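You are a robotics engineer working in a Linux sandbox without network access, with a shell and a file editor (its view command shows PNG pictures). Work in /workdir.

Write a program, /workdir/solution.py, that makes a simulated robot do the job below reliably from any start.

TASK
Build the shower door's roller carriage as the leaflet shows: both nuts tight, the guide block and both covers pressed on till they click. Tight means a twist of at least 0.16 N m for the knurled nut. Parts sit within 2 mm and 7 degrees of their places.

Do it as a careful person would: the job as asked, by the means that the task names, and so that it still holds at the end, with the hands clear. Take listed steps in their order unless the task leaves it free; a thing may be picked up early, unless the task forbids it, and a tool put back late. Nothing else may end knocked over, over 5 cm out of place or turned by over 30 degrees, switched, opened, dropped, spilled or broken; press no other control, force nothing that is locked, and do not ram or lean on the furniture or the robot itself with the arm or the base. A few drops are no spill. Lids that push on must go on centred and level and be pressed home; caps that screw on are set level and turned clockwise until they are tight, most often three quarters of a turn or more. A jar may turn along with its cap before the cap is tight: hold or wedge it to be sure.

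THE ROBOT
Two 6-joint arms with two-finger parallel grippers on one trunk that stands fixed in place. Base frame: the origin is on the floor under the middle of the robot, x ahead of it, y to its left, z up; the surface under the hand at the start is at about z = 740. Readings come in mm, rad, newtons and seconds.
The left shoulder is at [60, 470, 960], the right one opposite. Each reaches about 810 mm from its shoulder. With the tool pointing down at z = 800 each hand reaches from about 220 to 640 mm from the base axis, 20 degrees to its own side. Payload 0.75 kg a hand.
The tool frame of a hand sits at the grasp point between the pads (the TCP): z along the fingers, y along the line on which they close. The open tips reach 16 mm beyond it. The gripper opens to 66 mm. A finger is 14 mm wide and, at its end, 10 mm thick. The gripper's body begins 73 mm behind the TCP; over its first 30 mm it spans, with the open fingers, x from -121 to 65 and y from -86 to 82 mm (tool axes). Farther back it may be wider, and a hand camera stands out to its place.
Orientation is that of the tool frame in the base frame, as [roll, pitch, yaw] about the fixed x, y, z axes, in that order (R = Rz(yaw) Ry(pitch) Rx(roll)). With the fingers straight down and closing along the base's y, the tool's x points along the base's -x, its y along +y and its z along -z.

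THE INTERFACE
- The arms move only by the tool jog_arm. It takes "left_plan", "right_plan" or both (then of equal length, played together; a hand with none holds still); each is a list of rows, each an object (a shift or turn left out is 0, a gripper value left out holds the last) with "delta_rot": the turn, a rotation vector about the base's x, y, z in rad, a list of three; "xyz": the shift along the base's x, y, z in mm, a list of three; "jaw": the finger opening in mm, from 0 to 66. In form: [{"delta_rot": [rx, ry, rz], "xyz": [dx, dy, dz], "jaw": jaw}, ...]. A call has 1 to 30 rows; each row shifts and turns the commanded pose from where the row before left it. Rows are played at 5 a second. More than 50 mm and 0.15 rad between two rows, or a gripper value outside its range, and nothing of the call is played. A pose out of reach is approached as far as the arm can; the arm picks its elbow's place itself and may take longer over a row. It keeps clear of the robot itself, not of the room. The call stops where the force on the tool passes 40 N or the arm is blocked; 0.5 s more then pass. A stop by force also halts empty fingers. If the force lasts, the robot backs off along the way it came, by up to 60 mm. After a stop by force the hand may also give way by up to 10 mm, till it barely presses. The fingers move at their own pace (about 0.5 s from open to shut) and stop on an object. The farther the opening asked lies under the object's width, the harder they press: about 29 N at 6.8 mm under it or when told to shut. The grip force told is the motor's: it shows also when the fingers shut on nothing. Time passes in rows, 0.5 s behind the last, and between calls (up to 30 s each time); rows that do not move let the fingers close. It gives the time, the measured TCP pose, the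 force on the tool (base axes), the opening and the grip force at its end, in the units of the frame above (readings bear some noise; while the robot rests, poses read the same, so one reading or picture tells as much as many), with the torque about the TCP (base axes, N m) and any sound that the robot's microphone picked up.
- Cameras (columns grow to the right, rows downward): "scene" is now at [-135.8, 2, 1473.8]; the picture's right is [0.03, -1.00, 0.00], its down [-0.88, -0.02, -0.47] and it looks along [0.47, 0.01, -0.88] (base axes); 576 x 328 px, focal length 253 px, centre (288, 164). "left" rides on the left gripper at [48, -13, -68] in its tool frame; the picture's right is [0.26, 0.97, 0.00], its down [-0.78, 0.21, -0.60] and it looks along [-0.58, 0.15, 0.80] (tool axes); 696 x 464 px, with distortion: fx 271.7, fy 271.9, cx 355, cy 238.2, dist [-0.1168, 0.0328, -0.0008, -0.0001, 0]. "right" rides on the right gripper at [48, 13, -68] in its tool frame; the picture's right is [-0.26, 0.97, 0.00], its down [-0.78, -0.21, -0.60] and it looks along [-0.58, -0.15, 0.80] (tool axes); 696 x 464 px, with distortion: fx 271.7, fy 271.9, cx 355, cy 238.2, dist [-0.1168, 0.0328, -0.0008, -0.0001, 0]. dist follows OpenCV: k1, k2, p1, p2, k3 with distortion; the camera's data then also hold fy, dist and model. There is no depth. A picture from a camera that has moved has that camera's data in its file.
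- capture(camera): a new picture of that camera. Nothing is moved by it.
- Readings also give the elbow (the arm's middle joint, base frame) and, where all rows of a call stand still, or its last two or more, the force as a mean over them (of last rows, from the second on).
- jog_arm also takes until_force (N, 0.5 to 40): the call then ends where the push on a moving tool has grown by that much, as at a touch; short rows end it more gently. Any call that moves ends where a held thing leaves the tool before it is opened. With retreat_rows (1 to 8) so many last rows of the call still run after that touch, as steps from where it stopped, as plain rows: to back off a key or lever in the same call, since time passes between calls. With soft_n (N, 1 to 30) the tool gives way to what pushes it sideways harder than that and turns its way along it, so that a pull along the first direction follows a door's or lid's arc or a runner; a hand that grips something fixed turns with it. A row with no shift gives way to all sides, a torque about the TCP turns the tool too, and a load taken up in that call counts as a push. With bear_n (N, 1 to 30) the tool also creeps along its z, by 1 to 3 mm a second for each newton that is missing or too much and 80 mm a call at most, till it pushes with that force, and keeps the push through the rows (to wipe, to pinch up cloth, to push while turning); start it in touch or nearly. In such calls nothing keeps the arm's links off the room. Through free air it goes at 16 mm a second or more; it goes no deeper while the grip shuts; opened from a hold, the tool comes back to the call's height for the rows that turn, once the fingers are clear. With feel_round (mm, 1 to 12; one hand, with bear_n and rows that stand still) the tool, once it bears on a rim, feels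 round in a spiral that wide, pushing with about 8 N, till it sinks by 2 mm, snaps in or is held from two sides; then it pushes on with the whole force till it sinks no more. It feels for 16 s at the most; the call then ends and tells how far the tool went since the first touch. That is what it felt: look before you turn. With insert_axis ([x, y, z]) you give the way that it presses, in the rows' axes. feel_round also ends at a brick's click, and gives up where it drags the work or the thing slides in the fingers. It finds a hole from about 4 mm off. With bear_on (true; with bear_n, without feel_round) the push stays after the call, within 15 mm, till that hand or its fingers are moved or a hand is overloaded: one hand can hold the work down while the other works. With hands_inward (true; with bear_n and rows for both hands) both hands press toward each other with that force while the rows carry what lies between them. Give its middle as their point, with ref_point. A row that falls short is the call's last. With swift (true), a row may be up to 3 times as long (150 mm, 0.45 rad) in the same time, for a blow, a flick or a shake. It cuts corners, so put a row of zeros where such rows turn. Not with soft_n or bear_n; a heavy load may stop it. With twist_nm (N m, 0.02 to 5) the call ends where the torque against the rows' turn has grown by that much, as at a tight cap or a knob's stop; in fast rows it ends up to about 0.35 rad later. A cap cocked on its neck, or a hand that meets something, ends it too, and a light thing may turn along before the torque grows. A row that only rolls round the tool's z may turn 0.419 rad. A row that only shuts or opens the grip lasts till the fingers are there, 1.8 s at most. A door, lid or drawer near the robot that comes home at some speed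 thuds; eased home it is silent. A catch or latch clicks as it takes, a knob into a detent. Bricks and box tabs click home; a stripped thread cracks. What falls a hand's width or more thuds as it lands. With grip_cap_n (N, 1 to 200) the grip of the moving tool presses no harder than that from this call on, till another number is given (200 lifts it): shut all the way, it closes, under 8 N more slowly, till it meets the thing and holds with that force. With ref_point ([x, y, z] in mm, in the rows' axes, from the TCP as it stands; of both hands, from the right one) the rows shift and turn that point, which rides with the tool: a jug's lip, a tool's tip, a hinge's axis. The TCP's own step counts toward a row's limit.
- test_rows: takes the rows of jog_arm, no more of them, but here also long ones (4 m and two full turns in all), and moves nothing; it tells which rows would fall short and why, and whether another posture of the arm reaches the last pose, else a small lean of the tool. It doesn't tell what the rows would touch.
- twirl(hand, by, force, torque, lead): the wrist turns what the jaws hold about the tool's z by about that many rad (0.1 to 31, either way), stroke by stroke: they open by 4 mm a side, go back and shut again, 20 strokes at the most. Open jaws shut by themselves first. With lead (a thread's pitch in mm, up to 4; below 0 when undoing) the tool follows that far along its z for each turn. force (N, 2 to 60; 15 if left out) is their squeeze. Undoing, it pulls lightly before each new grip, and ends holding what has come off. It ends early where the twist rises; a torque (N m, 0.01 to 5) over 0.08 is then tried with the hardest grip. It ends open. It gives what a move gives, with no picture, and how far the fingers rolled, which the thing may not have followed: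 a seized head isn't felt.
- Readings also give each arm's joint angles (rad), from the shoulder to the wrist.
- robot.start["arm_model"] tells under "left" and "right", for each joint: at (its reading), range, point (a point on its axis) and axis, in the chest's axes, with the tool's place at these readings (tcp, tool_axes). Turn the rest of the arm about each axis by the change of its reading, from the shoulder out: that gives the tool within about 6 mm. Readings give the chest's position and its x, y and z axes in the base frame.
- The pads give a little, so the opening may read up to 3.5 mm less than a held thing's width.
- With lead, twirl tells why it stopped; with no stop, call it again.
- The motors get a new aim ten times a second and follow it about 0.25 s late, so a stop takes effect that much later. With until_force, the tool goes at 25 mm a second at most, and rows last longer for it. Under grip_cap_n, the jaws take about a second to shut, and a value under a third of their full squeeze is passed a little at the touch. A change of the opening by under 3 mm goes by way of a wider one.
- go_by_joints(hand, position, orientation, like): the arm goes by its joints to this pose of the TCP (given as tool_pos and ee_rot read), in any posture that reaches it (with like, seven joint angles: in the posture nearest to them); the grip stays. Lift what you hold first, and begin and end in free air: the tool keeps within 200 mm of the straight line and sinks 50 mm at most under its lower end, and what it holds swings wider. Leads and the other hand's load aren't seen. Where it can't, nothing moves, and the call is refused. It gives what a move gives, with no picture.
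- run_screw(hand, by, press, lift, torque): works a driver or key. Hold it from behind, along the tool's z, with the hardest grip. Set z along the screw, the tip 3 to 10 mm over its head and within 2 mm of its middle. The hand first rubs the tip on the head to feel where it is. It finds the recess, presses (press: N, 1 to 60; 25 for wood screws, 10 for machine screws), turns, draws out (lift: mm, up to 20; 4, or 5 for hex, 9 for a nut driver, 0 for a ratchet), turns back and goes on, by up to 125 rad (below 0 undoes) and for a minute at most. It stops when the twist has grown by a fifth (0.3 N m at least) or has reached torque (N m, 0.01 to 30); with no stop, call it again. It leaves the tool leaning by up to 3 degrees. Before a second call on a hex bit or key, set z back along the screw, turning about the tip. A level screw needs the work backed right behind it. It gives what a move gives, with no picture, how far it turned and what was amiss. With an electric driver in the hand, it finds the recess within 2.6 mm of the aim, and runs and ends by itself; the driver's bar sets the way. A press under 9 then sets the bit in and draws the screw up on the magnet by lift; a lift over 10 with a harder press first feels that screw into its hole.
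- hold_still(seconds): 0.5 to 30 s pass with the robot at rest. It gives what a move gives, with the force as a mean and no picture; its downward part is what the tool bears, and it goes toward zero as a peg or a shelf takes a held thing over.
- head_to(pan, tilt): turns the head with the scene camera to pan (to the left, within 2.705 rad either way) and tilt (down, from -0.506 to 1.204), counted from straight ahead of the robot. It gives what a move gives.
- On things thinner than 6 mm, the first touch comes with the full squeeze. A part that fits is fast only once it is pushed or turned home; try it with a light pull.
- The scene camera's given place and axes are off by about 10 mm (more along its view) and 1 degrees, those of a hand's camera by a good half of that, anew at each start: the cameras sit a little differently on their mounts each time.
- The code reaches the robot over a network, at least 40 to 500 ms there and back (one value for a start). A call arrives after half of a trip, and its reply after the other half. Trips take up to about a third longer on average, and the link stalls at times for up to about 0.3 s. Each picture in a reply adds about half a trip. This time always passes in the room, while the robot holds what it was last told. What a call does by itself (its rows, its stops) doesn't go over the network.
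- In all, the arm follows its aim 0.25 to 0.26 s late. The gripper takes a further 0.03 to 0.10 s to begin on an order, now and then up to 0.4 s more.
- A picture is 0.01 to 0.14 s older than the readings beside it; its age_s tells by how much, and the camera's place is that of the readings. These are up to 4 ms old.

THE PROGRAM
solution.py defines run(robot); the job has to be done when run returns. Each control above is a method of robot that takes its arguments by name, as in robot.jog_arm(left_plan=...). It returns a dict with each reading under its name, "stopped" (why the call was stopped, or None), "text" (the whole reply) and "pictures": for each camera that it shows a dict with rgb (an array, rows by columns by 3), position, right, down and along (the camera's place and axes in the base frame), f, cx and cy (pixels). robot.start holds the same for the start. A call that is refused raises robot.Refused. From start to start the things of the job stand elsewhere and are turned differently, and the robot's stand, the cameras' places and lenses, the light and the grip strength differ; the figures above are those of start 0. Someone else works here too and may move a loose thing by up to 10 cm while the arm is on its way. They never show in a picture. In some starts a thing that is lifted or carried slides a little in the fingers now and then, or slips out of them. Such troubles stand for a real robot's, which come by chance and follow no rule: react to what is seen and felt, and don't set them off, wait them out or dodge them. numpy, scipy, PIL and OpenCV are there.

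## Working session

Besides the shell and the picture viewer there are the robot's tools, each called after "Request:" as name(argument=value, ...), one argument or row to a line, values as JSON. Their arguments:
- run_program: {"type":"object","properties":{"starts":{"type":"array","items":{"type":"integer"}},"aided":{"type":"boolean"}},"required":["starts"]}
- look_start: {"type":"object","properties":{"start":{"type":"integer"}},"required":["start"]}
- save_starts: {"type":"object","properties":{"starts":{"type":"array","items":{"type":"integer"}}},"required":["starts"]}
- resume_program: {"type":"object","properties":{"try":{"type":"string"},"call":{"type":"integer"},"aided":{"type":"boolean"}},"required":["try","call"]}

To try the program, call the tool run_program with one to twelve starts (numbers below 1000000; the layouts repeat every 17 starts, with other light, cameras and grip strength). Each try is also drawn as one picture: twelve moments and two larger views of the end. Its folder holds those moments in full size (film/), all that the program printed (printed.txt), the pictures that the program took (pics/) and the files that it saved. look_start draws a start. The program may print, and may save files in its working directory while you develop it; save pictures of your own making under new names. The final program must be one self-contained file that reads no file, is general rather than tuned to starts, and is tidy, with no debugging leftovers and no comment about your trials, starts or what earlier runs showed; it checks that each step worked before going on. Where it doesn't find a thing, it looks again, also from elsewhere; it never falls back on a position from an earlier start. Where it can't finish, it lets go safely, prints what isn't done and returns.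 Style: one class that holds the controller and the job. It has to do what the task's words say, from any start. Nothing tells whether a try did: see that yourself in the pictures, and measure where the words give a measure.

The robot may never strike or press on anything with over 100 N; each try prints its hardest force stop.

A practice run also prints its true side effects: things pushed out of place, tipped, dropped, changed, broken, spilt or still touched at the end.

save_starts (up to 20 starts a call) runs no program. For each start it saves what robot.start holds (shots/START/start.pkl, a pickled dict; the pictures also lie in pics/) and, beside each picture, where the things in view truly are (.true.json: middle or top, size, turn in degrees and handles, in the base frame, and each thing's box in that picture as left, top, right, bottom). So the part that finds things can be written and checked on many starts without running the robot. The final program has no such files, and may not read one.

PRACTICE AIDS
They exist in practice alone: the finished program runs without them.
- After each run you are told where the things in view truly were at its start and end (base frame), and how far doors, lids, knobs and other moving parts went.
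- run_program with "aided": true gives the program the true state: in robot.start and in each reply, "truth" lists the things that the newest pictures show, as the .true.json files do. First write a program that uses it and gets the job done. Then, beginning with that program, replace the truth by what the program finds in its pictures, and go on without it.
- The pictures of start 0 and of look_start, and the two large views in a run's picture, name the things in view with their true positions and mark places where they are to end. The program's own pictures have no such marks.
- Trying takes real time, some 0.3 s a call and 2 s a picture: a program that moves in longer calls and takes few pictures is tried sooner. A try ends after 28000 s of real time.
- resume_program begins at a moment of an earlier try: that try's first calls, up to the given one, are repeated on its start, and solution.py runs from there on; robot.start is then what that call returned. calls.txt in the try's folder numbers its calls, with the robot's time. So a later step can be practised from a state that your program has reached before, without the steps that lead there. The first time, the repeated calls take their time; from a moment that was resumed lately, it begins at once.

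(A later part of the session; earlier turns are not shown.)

```bash
cd /workdir; ls; ls dev; wc -l dev/*.py
```

```text
dev
pics
runs
shots
solution.py
start0
ba.pkl
ba.py
base.py
dbg.py
dbgc.py
e1.py
e2.py
e3.py
e4.py
e5.py
e6.py
e7.py
e8.py
finger.pkl
fitfinger.py
fitfinger2.py
fitplate.py
kfit.py
kin.py
mk.py
mkviews.py
off.py
p1_geom.py
p2_vision.py
p3_job.py
pnp.pkl
pnp.py
t1.py
t10.py
t11.py
t12.py
t13.py
t2.py
t3.py
t4.py
t5.py
t6.py
t7.py
t8.py
t9.py
views.pkl
vis.py
    35 dev/ba.py
    50 dev/base.py
    53 dev/dbg.py
    31 dev/dbgc.py
     8 dev/e1.py
    23 dev/e2.py
    25 dev/e3.py
    17 dev/e4.py
    22 dev/e5.py
    15 dev/e6.py
    22 dev/e7.py
    20 dev/e8.py
    65 dev/fitfinger.py
    60 dev/fitfinger2.py
    47 dev/fitplate.py
    19 dev/kfit.py
    40 dev/kin.py
     8 dev/mk.py
    25 dev/mkviews.py
    59 dev/off.py
   204 dev/p1_geom.py
   361 dev/p2_vision.py
   634 dev/p3_job.py
    48 dev/pnp.py
    11 dev/t1.py
    16 dev/t10.py
    18 dev/t11.py
    28 dev/t12.py
    17 dev/t13.py
    30 dev/t2.py
    18 dev/t3.py
    13 dev/t4.py
    19 dev/t5.py
    16 dev/t6.py
    10 dev/t7.py
    10 dev/t8.py
     7 dev/t9.py
    60 dev/vis.py
  2164 total
```

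```bash
cd /workdir/dev; cat p1_geom.py p2_vision.py
```

```text
"""Builds the shower door's roller carriage with two soft arms and their hand cameras.

Lengths are in mm and angles in rad. A pose is a 4 x 4 matrix. The arms are calibrated
against the plate and the parts, and every grasp and fit is measured anew from close by.
"""
from types import SimpleNamespace

import cv2
import numpy as np
from scipy.optimize import least_squares
from scipy.spatial.transform import Rotation

TABLE = 740.0
WORK_AREA = ((140.0, 720.0), (-520.0, 520.0))
# Where a hand looks at its half of the table: x, y and lean.
SURVEY = ((290.0, 320.0, -0.2), (385.0, 320.0, 0.0), (505.0, 320.0, 0.22),
          (505.0, 110.0, 0.22), (385.0, 100.0, 0.0), (290.0, 100.0, -0.2))
CRUISE = 830.0
LEANS = (0.0, 0.12, 0.24, 0.36, 0.48, 0.6, -0.24, -0.36, -0.48, -0.6, -0.72)
HANDS = ("left", "right")
UP = np.array([0.0, 0.0, 1.0])

# The arms, and the front, underside and top of the slab they stand on.
SLAB_FRONT, SLAB_LOW, SLAB_TOP = 180.0, 770.0, 834.0
SHOULDER = {"left": np.array([60.0, 470.0, 960.0]), "right": np.array([60.0, -470.0, 960.0])}
UPPER_ARM = np.array([60.0, 0.0, 300.0])
FOREARM = 300.0
WRIST_TO_TCP = 199.8
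REACH = 597.0
CAMERA_AT = np.array([47.5, 12.5, -68.0])
CAMERA_TURN = np.radians([14.85, 36.65])
STIFFNESS = np.array([75.0, 100.0, 150.0, 10.0, 12.0, 3.0])
# How far a joint's command leads the joint against friction, and on average against weight.
FRICTION = np.array([0.003, 0.020, 0.007, 0.003, 0.004, 0.004])
SAG = np.array([-0.001, -0.022, -0.005, 0.0, 0.001, -0.001])
JOINT_STEP = np.array([0.0006, 0.0012, 0.0015, 0.002, 0.002, 0.005])

# How far off the arm's model may be: joint zeros, the arm's stand, the camera's shift and turn.
MODEL_DOUBT = np.array([0.02, 0.02, 0.025, 0.05, 0.05, 0.05] + [3.0] * 3 + [0.4] * 3 + [0.004] * 3)

# A finger in the tool frame, with y counted from its pad.
OPEN = 66.0
TIP = 16.0
PAD_MIDDLE = 3.0
FINGER_EDGES = np.array([[14.17, 14.19, -12.0], [8.98, 0.3, 16.44], [-0.97, -0.07, 15.56],
                         [-23.33, 6.17, -45.0]])
FINGER_HULLS = (
    np.array([[9.7, -0.6, 17.0], [-1.6, -0.6, 16.3], [15.3, 14.8, -11.5], [18.0, 21.0, -25.0],
              [-28.0, 6.0, -55.0], [-36.0, 9.0, -72.0], [20.0, 25.0, -60.0], [24.0, 3.0, -40.0]]),
    np.array([[17.0, 18.0, -21.0], [20.0, 30.0, -26.0], [22.0, 36.0, -34.0], [20.0, 42.0, -52.0],
              [-12.0, 52.0, -72.0], [-30.0, 9.0, -72.0], [22.0, 5.0, -32.0], [15.0, 5.0, -60.0]]))

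FINGER_END = np.array([(x, y, z) for x in (-5.0, 10.0) for y, z in ((0.0, 16.0), (8.0, 16.0), (13.0, -5.0))])
BODY = np.array([(x, y, z) for x, wide, z in ((-121.0, 25.0, -89.0), (-90.0, 25.0, -89.0), (-60.0, 30.0, -80.0),
                                              (-28.0, 86.0, -73.0), (28.0, 86.0, -73.0), (48.0, 30.0, -60.0),
                                              (66.0, 30.0, -70.0))
                 for y in np.linspace(-wide, wide, 7)])

# The parts: radius and height; how high above its foot the fingertips end; its foot's height
# once fitted; two rings (radii) on its top whose colours tell it from the others; and the
# circles (radius, height) and walls (radius, from, to) that show as edges.
PARTS = {
    "block": SimpleNamespace(
        radius=11.0, height=26.0, tips=12.0, seat=10.0, band=(1.0, 8.0), core=(0.0, 3.0),
        circles=[], walls=[]),
    "ring": SimpleNamespace(
        radius=9.6, height=10.0, tips=1.8, seat=10.0, band=(6.7, 8.6), core=(0.0, 4.0),
        circles=[(9.7, 10.0), (5.5, 10.0), (9.7, 0.0)], walls=[(9.7, 0.0, 10.0)]),
    "bearing": SimpleNamespace(
        radius=14.5, height=14.0, tips=3.0, seat=20.0, band=(10.2, 11.2), core=(6.8, 8.0),
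        circles=[(14.35, 14.0), (12.25, 14.0), (9.05, 14.0), (5.67, 14.0)], walls=[(14.5, 0.0, 14.0)]),
    "wheel": SimpleNamespace(
        radius=27.8, height=18.0, tips=2.0, seat=18.0, band=(14.0, 25.0), core=(0.0, 10.0),
        circles=[(27.8, 18.0), (12.0, 18.0)], walls=[]),
    "nut": SimpleNamespace(
        radius=13.5, height=14.0, tips=6.0, seat=34.0, band=(6.0, 12.0), core=(0.0, 2.5),
        circles=[(13.5, 14.0), (4.03, 14.0)], walls=[(13.5, 4.0, 14.0)]),
    "cover": SimpleNamespace(
        radius=17.5, height=21.0, tips=7.0, seat=38.5, band=(2.0, 14.0), core=(0.0, 3.0),
        circles=[(16.35, 20.0)], walls=[(17.5, 0.0, 19.0)]),
}
STEPS = ("block", "ring", "bearing", "wheel", "nut", "cover")

# The plate, in a frame under its middle with x along its length.
PLATE_HALF = (85.0, 29.0)
PLATE_TOP = 10.0
AXLES = ((-52.0, 0.0), (52.0, 0.0))
SHANK_TOP, AXLE_TOP = 34.0, 56.0
PEG, PEG_TOP = (0.0, -16.9), 22.0


# ---------------------------------------------------------------- poses and kinematics

def extent(kind):
    """The radius of the circle round a part."""
    return PARTS[kind].radius * (np.sqrt(2) if kind == "block" else 1.0)


def pose_of(position=(0.0, 0.0, 0.0), rotation=None):
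    pose = np.eye(4)
    pose[:3, 3] = position
    if rotation is not None:
        pose[:3, :3] = rotation
    return pose


def turn(vector):
    return Rotation.from_rotvec(vector).as_matrix()


def rot_y(angle):
    c, s = np.cos(angle), np.sin(angle)
    return np.array([[c, 0.0, s], [0.0, 1.0, 0.0], [-s, 0.0, c]])


def rot_z(angle):
    c, s = np.cos(angle), np.sin(angle)
    return np.array([[c, -s, 0.0], [s, c, 0.0], [0.0, 0.0, 1.0]])


def wrap(angle, period=2 * np.pi):
    return (angle + period / 2) % period - period / 2


def heading(vector):
    return np.arctan2(vector[1], vector[0])


def distance(pose, other):
    """How far two poses lie apart on the table."""
    return np.linalg.norm(pose[:2, 3] - other[:2, 3])


def level(pose, height=TABLE):
    """The pose set upright at this height."""
    return pose_of((*pose[:2, 3], height), rot_z(heading(pose[:, 0])))


def apply(pose, points):
    return np.asarray(points, float) @ pose[:3, :3].T + pose[:3, 3]


def nudged(pose, step):
    """The pose shifted by step[:3] and turned about its own origin by step[3:], if given."""
    rotation = pose[:3, :3] if len(step) == 3 else turn(step[3:]) @ pose[:3, :3]
    return pose_of(pose[:3, 3] + step[:3], rotation)


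def drawn_back(tool, height):
    """The tool's pose drawn back along its fingers until it is this much higher."""
    return nudged(tool, tool[:3, 2] * height / tool[2, 2])


def difference(pose, origin):
    """The step that nudges origin to pose."""
    rotation = Rotation.from_matrix(pose[:3, :3] @ origin[:3, :3].T)
    return np.r_[pose[:3, 3] - origin[:3, 3], rotation.as_rotvec()]


def pointing_down(yaw, lean=0.0):
    """Tool axes with the camera facing along yaw and the fingers leaning the same way."""
    return rot_z(yaw) @ rot_y(np.pi - lean)


def forward(hand, q):
    upper = rot_z(q[0]) @ rot_y(q[1])
    fore = upper @ rot_y(q[2])
    tool = fore @ rot_z(q[3]) @ rot_y(q[4]) @ rot_z(q[5])
    reach = upper @ UPPER_ARM + FOREARM * fore[:, 2] + WRIST_TO_TCP * tool[:, 2]
    return pose_of(SHOULDER[hand] + reach, tool)


def wrist_of(hand, pose):
    return pose[:3, 3] - WRIST_TO_TCP * pose[:3, 2] - SHOULDER[hand]


def inverse(hand, pose):
    wrist = wrist_of(hand, pose)
    upper, kink = np.linalg.norm(UPPER_ARM), np.arctan2(UPPER_ARM[0], UPPER_ARM[2])
    cosine = (wrist @ wrist - upper ** 2 - FOREARM ** 2) / (2 * upper * FOREARM)
    bend = np.arccos(np.clip(cosine, -1.0, 1.0))
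    lift = (np.arctan2(np.hypot(*wrist[:2]), wrist[2])
            - np.arctan2(FOREARM * np.sin(bend), upper + FOREARM * np.cos(bend)))
    rest = (rot_z(heading(wrist)) @ rot_y(lift + bend)).T @ pose[:3, :3]
    return np.array([heading(wrist), lift - kink, bend + kink, heading(rest[:, 2]),
                     np.arccos(rest[2, 2]), np.arctan2(rest[2, 1], -rest[2, 0])])


def jacobian(hand, q):
    here = forward(hand, q)
    return np.column_stack([difference(forward(hand, q + step), here) / 1e-5
                            for step in 1e-5 * np.eye(6)])


def drawn_mount(hand):
    """Where the hand's camera is meant to sit in the tool frame."""
    side = -1 if hand == "left" else 1
    axes = rot_z(np.pi / 2 + side * CAMERA_TURN[0]) @ turn((-CAMERA_TURN[1], 0.0, 0.0))
    return pose_of(CAMERA_AT * (1, side, 1), axes)


def camera_pose(picture):
    axes = np.column_stack([picture["right"], picture["down"], picture["along"]])
    return pose_of(picture["position"], Rotation.from_matrix(axes).as_matrix())


# ---------------------------------------------------------------- pictures

def project(view, points):
    local = (np.asarray(points) - view.pose[:3, 3]) @ view.pose[:3, :3]
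    depth = np.maximum(local[..., 2], 1.0)
    x, y = local[..., 0] / depth, local[..., 1] / depth
    k1, k2, p1, p2, k3 = view.dist
    r = x * x + y * y
    gain = 1 + r * (k1 + r * (k2 + r * k3))
    bent = np.stack([x * gain + 2 * p1 * x * y + p2 * (r + 2 * x * x),
                     y * gain + p1 * (r + 2 * y * y) + 2 * p2 * x * y], -1)
    return np.clip(bent * view.focal + view.centre, -5000.0, 5000.0)


def sample(image, pixels):
    grid = np.asarray(pixels, np.float32)
    rows = grid.reshape(-1, grid.shape[-2], 2)
    values = cv2.remap(image, rows[..., 0], rows[..., 1], cv2.INTER_LINEAR)
    return values.reshape(grid.shape[:-1] + image.shape[2:])


def shows(view, points):
    """Which points lie in the picture and not behind the fingers or what they hold."""
    return sample(view.free, project(view, points)) > 0.99


def mask_out(view, corners):
    """Marks the convex body with these corners as hiding what lies behind it."""
    share = np.linspace(0.0, 1.0, 5)[:, None, None, None]
    points = (corners[:, None] * share + corners[None] * (1 - share)).reshape(-1, 3)
    cv2.fillConvexPoly(view.free, cv2.convexHull(np.round(project(view, points)).astype(np.int32)), 0.0)


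def finger_points(points, opening, side):
    return (points + (0.0, opening / 2, 0.0)) * (1, side, 1)


def hand_points(opening):
    """Points all over the fingers and the hand's body, in the tool frame."""
    share = np.linspace(0.0, 0.5, 4)[:, None, None, None]
    finger = np.vstack([(hull[:, None] * share + hull[None] * (1 - share)).reshape(-1, 3)
                        for hull in FINGER_HULLS + (FINGER_END,)])
    finger = np.unique(finger.round(), axis=0)
    return np.vstack([finger_points(finger, opening, -1), finger_points(finger, opening, 1), BODY])


def line(start, end, count, margin=0.12):
    """Points on a straight edge, each row a position and a tangent."""
    start, run = np.array(start, float), np.subtract(end, start)
    share = np.linspace(margin, 1 - margin, count)[:, None]
    return np.hstack([start + share * run, np.tile(run / np.linalg.norm(run), (count, 1))])


def circle(middle, radius, height, count=None):
    angle = np.linspace(0, 2 * np.pi, count or int(12 + 1.5 * radius), endpoint=False)
    c, s = np.cos(angle), np.sin(angle)
    return np.column_stack([middle[0] + radius * c, middle[1] + radius * s, height + 0 * c,
                            -s, c, 0 * c])


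def wall(middle, radius, low, high, eye):
    """The two outlines of an upright cylinder as seen from eye."""
    to_eye = eye[:2] - middle
    spread = np.arccos(min(1.0, radius / np.linalg.norm(to_eye)))
    feet = [middle + radius * rot_z(heading(to_eye) + side * spread)[:2, 0] for side in (-1, 1)]
    count = int(2 + (high - low) / 4)
    return np.vstack([line((*foot, low), (*foot, high), count) for foot in feet])


def rectangle(middle, half_x, half_y, height, spacing):
    corners = np.array([(-1, -1), (1, -1), (1, 1), (-1, 1), (-1, -1)]) * (half_x, half_y) + middle
    lengths = np.linalg.norm(np.diff(corners, axis=0), axis=1)
    return np.vstack([line((*a, height), (*b, height), int(2 + length / spacing), min(0.25, 2.5 / length))
                      for a, b, length in zip(corners, corners[1:], lengths)])


def square_walls(middle, half, low, high, eye):
    """The two outlines of an upright square post as seen from eye, and its near foot."""
    corners = np.array([(-1, -1), (1, -1), (1, 1), (-1, 1)]) * half + middle
    bearing = wrap(heading((corners - eye[:2]).T) - heading(middle - eye[:2]))
    edges = [line((*corners[i], low), (*corners[i], high), int(2 + (high - low) / 4))
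             for i in (bearing.argmin(), bearing.argmax())]
    edges += [line((*a, low), (*b, low), int(2 + half / 2)) for a, b in zip(corners, np.roll(corners, 1, 0))
              if (eye[:2] - (a + b) / 2) @ (a + b - 2 * middle) > 0]
    return np.vstack(edges)


def unhidden(edges, solids, eye):
    """Drops the edge points that upright cylinders (middle, radius, from, to) hide from eye."""
    ray = eye - edges[:, :3]
    keep = np.ones(len(edges), bool)
    for middle, radius, low, high in solids:
        first = np.maximum((low - edges[:, 2]) / ray[:, 2], 0.0)
        last = (high - 0.3 - edges[:, 2]) / ray[:, 2]
        off = edges[:, :2] - middle
        nearest = -(off * ray[:, :2]).sum(1) / ((ray[:, :2] ** 2).sum(1) + 1e-9)
        nearest = np.minimum(np.maximum(nearest, first), last)
        keep &= (last < first) | (np.linalg.norm(off + nearest[:, None] * ray[:, :2], axis=1) > radius - 0.3)
    return edges[keep]


def part_shape(kind, eye, middle=(0.0, 0.0), foot=0.0):
    """The edges and the solids of a part."""
    part, middle = PARTS[kind], np.array(middle)
    top = foot + part.height
    if kind == "block":
        edges = [rectangle(middle, part.radius - 0.3, part.radius - 0.3, top - 0.3, 3.0),
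                 square_walls(middle, part.radius - 0.3, foot + 0.3, top, eye)]
        return edges, [(middle, part.radius, foot, top - 0.5)]
    edges = [circle(middle, radius, foot + height) for radius, height in part.circles]
    edges += [wall(middle, radius, foot + low, foot + high, eye) for radius, low, high in part.walls]
    top = foot + part.circles[0][1]
    if kind == "wheel":
        return edges, [(middle, part.radius, foot, top - 4.0)]
    return edges, [(middle, part.radius, foot, top)]


def part_outline(kind):
    def outline(eye):
        edges, solids = part_shape(kind, eye)
        return unhidden(np.vstack(edges), solids, eye)
    return outline


def peg_outline(eye):
    return np.vstack([rectangle(np.array(PEG), 2.65, 2.65, PEG_TOP, 4.0),
                      square_walls(np.array(PEG), 3.87, PLATE_TOP, PEG_TOP - 2.0, eye)])


def plate_outline(fitted=(), peg=True):
    """The outline of the plate with the fitted parts, given as (kind, middle, foot)."""
    def outline(eye):
        edges = [rectangle(np.zeros(2), PLATE_HALF[0] - 1.3, PLATE_HALF[1] - 1.3, PLATE_TOP, 6.0)]
        edges += [peg_outline(eye)] if peg else []
        solids = []
        for axle in np.array(AXLES):
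            edges += [wall(axle, 4.75, PLATE_TOP, SHANK_TOP, eye), circle(axle, 4.75, PLATE_TOP),
                      circle(axle, 4.75, SHANK_TOP), wall(axle, 3.75, SHANK_TOP + 4.0, AXLE_TOP, eye),
                      circle(axle, 2.8, AXLE_TOP)]
            solids += [(axle, 4.75, PLATE_TOP, SHANK_TOP), (axle, 3.75, SHANK_TOP, AXLE_TOP)]
        for kind, middle, foot in fitted:
            more_edges, more_solids = part_shape(kind, eye, middle, foot)
            edges, solids = edges + more_edges, solids + more_solids
        return unhidden(np.vstack(edges), solids, eye)
    return outline


def finger_outline(opening):
    pieces = []
    for side in (-1, 1):
        corners = finger_points(FINGER_EDGES, opening, side)
        for start, end, count in zip(corners, corners[1:], (14, 8, 20)):
            pieces.append(line(start, end, count) * (1, 1, 1, -side, -side, -side))
    return np.vstack(pieces)


def edge_normals(view, points, tangents):
    pixels = project(view, points)
    along = project(view, points + 0.05 * tangents) - pixels
    along /= np.linalg.norm(along, axis=1, keepdims=True) + 1e-12
    return pixels, along[:, ::-1] * (1, -1)


def find_edges(view, pixels, normals, span, rising=False):
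    """Offset along each normal of the strongest edge within span pixels, and its strength."""
    steps = np.arange(-span - 0.5, span + 0.51, 0.5)
    across = pixels[:, None] + normals[:, None] * steps[:, None]
    along = normals[:, None, ::-1] * (-1, 1)
    profile = sum(sample(view.image, across + k * along) for k in (-1, 0, 1)) / 3
    slope, steps = profile[:, 2:] - profile[:, :-2], steps[1:-1]
    slope = slope.mean(-1) if rising else np.linalg.norm(slope, axis=-1)
    best = np.argmax(slope * (1 - 0.4 * (steps / span) ** 2), axis=1)
    inner = np.clip(best, 1, len(steps) - 2)
    a, b, c = (slope[np.arange(len(best)), inner + k] for k in (-1, 0, 1))
    offset = steps[inner] + 0.5 * np.clip(0.5 * (a - c) / np.minimum(a - 2 * b + c, -1e-6), -1, 1)
    return offset, np.where(best == inner, b, 0.0)


def fit_outline(view, outline, guess, doubt, spans=(4, 2.5, 1.5, 1.5), start=None, rising=False):
    """Fits a thing's pose to the edges in a picture, given a guess and its six standard errors.

    Gives the pose, what the picture tells about it (information matrix), the share of the
    outline that is in view, and the share of that which lies on an edge.
    """
    pose = guess if start is None else start
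    prior = np.diag(1 / np.square(doubt))
    for span in spans:
        edges = outline(apply(np.linalg.inv(pose), view.pose[:3, 3]))
        seen = shows(view, apply(pose, edges[:, :3]))
        if seen.sum() < 8:
            return SimpleNamespace(pose=pose, information=np.zeros((6, 6)), seen=0.0, match=0.0)
        local = edges[seen, :3]
        pixels, normals = edge_normals(view, apply(pose, local), edges[seen, 3:] @ pose[:3, :3].T)
        offset, strength = find_edges(view, pixels, normals, span, rising)
        found = pixels + normals * offset[:, None]
        trust = np.clip((strength - 4.0) / 8.0, 0.0, 1.0) / 0.4 ** 2
        for scale in (span / 2, span / 3, span / 4):
            points = apply(pose, local)
            pixels = project(view, points)
            miss = ((found - pixels) * normals).sum(1)
            slope = np.column_stack([((project(view, points + 0.01 * axis) - pixels) * normals).sum(1)
                                     for axis in np.eye(3)]) / 0.01
            slope = np.hstack([slope, np.cross(points - pose[:3, 3], slope)])
            weighted = slope.T * trust / (1 + (miss / scale) ** 2)
            information = weighted @ slope
            pull = weighted @ miss - prior @ difference(pose, guess)
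            pose = nudged(pose, np.linalg.solve(information + prior, pull))
    match = np.mean((np.abs(miss) < 0.9) & (strength > 8.0))
    return SimpleNamespace(pose=pose, information=information, seen=seen.mean(), match=match)


def shift_scores(view, edges, pose, shifts, rising=False):
    """For each shift of a thing, how strong the edges are that its outline then lies on."""
    points = apply(pose, edges[:, :3])
    _, normals = edge_normals(view, points, edges[:, 3:] @ pose[:3, :3].T)
    soft = cv2.GaussianBlur(np.sqrt(view.image), (0, 0), 1.5 if rising else 0.8)
    normals *= 3.0 if rising else 1.2
    scores = []
    for batch in np.array_split(shifts, 1 + len(shifts) // 4000):
        pixels = project(view, points + batch[:, None])
        step = sample(soft, pixels + normals) - sample(soft, pixels - normals)
        step = step.mean(-1) if rising else np.linalg.norm(step, axis=-1)
        free = sample(view.free, pixels) > 0.99
        scores.append((np.clip(step, -3.0, 3.0) * free).sum(1) / (free.sum(1) + 0.2 * len(points)))
    return np.concatenate(scores)


def grid(*axes):
    return np.stack(np.meshgrid(*axes, indexing="ij"), -1)


def top_view(view, height, step, radius=330.0):
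    """The table around the camera as seen from straight above: colours, what shows, places."""
    axes = [np.arange(max(low, min(at, high) - radius), min(high, max(at, low) + radius), step)
            for (low, high), at in zip(WORK_AREA, view.pose[:2, 3])]
    places = grid(*axes, [TABLE + height])[:, :, 0]
    pixels = project(view, places)
    near = np.linalg.norm(places[..., :2] - view.pose[:2, 3], axis=-1) < radius
    return sample(view.image, pixels), near & (sample(view.free, pixels) > 0.99), places


def warmth(colours):
    return np.log((colours[..., 0] + 6.0) / (colours[..., 2] + 6.0))


def wood_colour(view):
    """The typical colour of the table top in this picture."""
    colours = view.image[view.free > 0.99][::7]
    return np.median(colours[warmth(colours) >= np.percentile(warmth(colours), 50)], axis=0)


def find_plate(view):
    """Rough poses of the plate, up to half a turn: the best grey rectangles on the wood."""
    step = 2.5
    colours, valid, places = top_view(view, PLATE_TOP, step)
    grey = np.clip((warmth(view.wood) - warmth(colours) - 0.1) / 0.2, 0.0, 1.0)
    lit = colours.mean(-1) > 0.35 * view.wood.mean()
    plate_like = ((grey * lit - 0.4) * valid).astype(np.float32)
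    wood_like = ((0.4 - np.maximum(grey, ~lit)) * valid).astype(np.float32)
    spots = grid(*[np.arange(-46, 47) * step] * 2)
    yaws, scores = np.arange(0.0, np.pi, 0.1), []
    for yaw in yaws:
        outside = (np.abs(spots @ rot_z(yaw)[:2, :2]) - PLATE_HALF).max(-1)
        body, rim = outside < 0, (outside > 2) & (outside < 16)
        scores.append(sum(cv2.filter2D(image, -1, np.float32(area / area.sum()), borderType=cv2.BORDER_CONSTANT)
                          for image, area in ((plate_like, body), (wood_like, rim))))
    best = np.argmax(scores, axis=0)
    return [pose_of((*places[index][:2], TABLE), rot_z(yaws[best[index]]))
            for index in peaks(np.max(scores, axis=0), 0.3, 21)[:3]]


def roundness(colours, valid, radii):
    """For each radius, a map of how well a circle around each pixel lies on edges."""
    soft = cv2.GaussianBlur(colours, (0, 0), 0.7)
    gx, gy = cv2.Sobel(soft, -1, 0, 1) / 8, cv2.Sobel(soft, -1, 1, 0) / 8
    weight = cv2.erode(np.float32(valid), np.ones((5, 5))) / ((gx * gx + gy * gy).sum(-1) + 6.0 ** 2)
    straight, diagonal = (gx * gx - gy * gy).sum(-1) * weight, 2 * (gx * gy).sum(-1) * weight
    maps = {}
    for radius in radii:
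        x, y = np.moveaxis(grid(*[np.arange(-int(radius) - 4, int(radius) + 5)] * 2), -1, 0)
        out = np.hypot(x, y) + 1e-9
        band = np.exp(-0.5 * (out - radius) ** 2)
        band /= band.sum() * out ** 2
        maps[radius] = (cv2.filter2D(straight, -1, np.float32(band * (x * x - y * y)))
                        + cv2.filter2D(diagonal, -1, np.float32(band * 2 * x * y)))
    return maps


def peaks(score, least, apart):
    """Indices of the local maxima above least, best first."""
    highest = cv2.dilate(score, np.ones((apart, apart)))
    found = np.argwhere((score >= highest) & (score > least))
    return [tuple(i) for i in found[np.argsort(-score[tuple(found.T)])]]


def tint(view, pose, inner, outer, height):
    """Lightness, warmth and redness of a level ring on a thing, relative to the wood."""
    points = apply(pose, np.vstack([circle((0, 0), radius, height, 24)[:, :3]
                                    for radius in np.linspace(inner, outer, 3)]))
    seen = shows(view, points)
    if seen.sum() < 10:
        return np.full(3, np.nan)
    r, g, b = np.log((sample(view.image, project(view, points[seen])) + 6.0) / (view.wood + 6.0)).T
    return np.median([(r + g + b) / 3, r - b, r - g], axis=1)


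def looks_like(view, kind, pose):
    """Whether the colours on the top of a thing at this pose are those of this kind of part."""
    part = PARTS[kind]
    light, warm, red = tint(view, pose, *part.band, part.height)
    core_light, core_warm, core_red = tint(view, pose, *part.core, part.height)
    if kind == "nut":
        return (core_light < min(-0.4, light - 0.35) and core_warm > 0.1
                and not looks_like(view, "bearing", pose))
    return {"block": warm < -0.45 and red < -0.3,
            "ring": light < -0.15 and warm < 0.2 and red > -0.3,
            "bearing": red > core_red + 0.09 and core_light > -0.6,
            "wheel": light > 0.05 and warm < -0.15 and core_light < light - 0.25,
            "cover": max(warm, core_warm) < -0.12 and red > -0.3}[kind]


def on_wood(view, pose, radius):
    light, warm, red = tint(view, pose, radius + 10.0, radius + 20.0, 0.0)
    return -1.0 < light < 0.45 and abs(warm) < 0.25 and abs(red) < 0.15


def fit_part(view, kind, guess, reach, sink=1.0):
    """Fits an upright part that stands up to reach from the guess."""
    outline = part_outline(kind)
    steps = np.arange(-reach, reach + 0.1, 0.8)
    shifts = grid(steps, steps, [0.0]).reshape(-1, 3)
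    edges = outline(apply(np.linalg.inv(guess), view.pose[:3, 3]))
    guess = nudged(guess, shifts[shift_scores(view, edges, guess, shifts).argmax()])
    doubt = (3.0, 3.0, sink, 0.002, 0.002, 0.15 if kind == "block" else 0.002)
    return fit_outline(view, outline, guess, doubt, spans=(2.5, 2, 1.5, 1.5))


def find_parts(view):
    """The loose parts in a picture, best first, each as a fit with its kind."""
    level = 14.0
    colours, valid, places = top_view(view, level, 1.0)
    maps = roundness(colours, valid, {part.circles[0][0] for part in PARTS.values() if part.circles})
    relative = np.log((colours + 6.0) / (view.wood + 6.0))
    teal = np.float32(valid & (relative[..., 0] - relative[..., 1] < -0.3))
    eye, found = view.pose[:3, 3], []
    for kind, part in PARTS.items():
        score = maps[part.circles[0][0]] if part.circles else cv2.GaussianBlur(teal, (0, 0), 8.0)
        for index in peaks(score, 0.2, 21)[:8]:
            top = eye + (places[index] - eye) * (eye[2] - TABLE - part.height) / (eye[2] - TABLE - level)
            yaws, reach = ([0.0], 3.2) if part.circles else (np.arange(6) * np.pi / 12, 12.0)
            fit = max((fit_part(view, kind, pose_of((*top[:2], TABLE), rot_z(yaw)), reach) for yaw in yaws),
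                      key=lambda fit: fit.match)
            if (fit.seen > 0.7 and fit.match > 0.5 and looks_like(view, kind, fit.pose)
                    and on_wood(view, fit.pose, part.radius)):
                fit.kind = kind
                found.append(fit)
    found.sort(key=lambda fit: -fit.match - 0.02 * PARTS[fit.kind].radius)
    return [fit for i, fit in enumerate(found)
            if all(distance(fit.pose, better.pose) > 22.0 for better in found[:i])]
```

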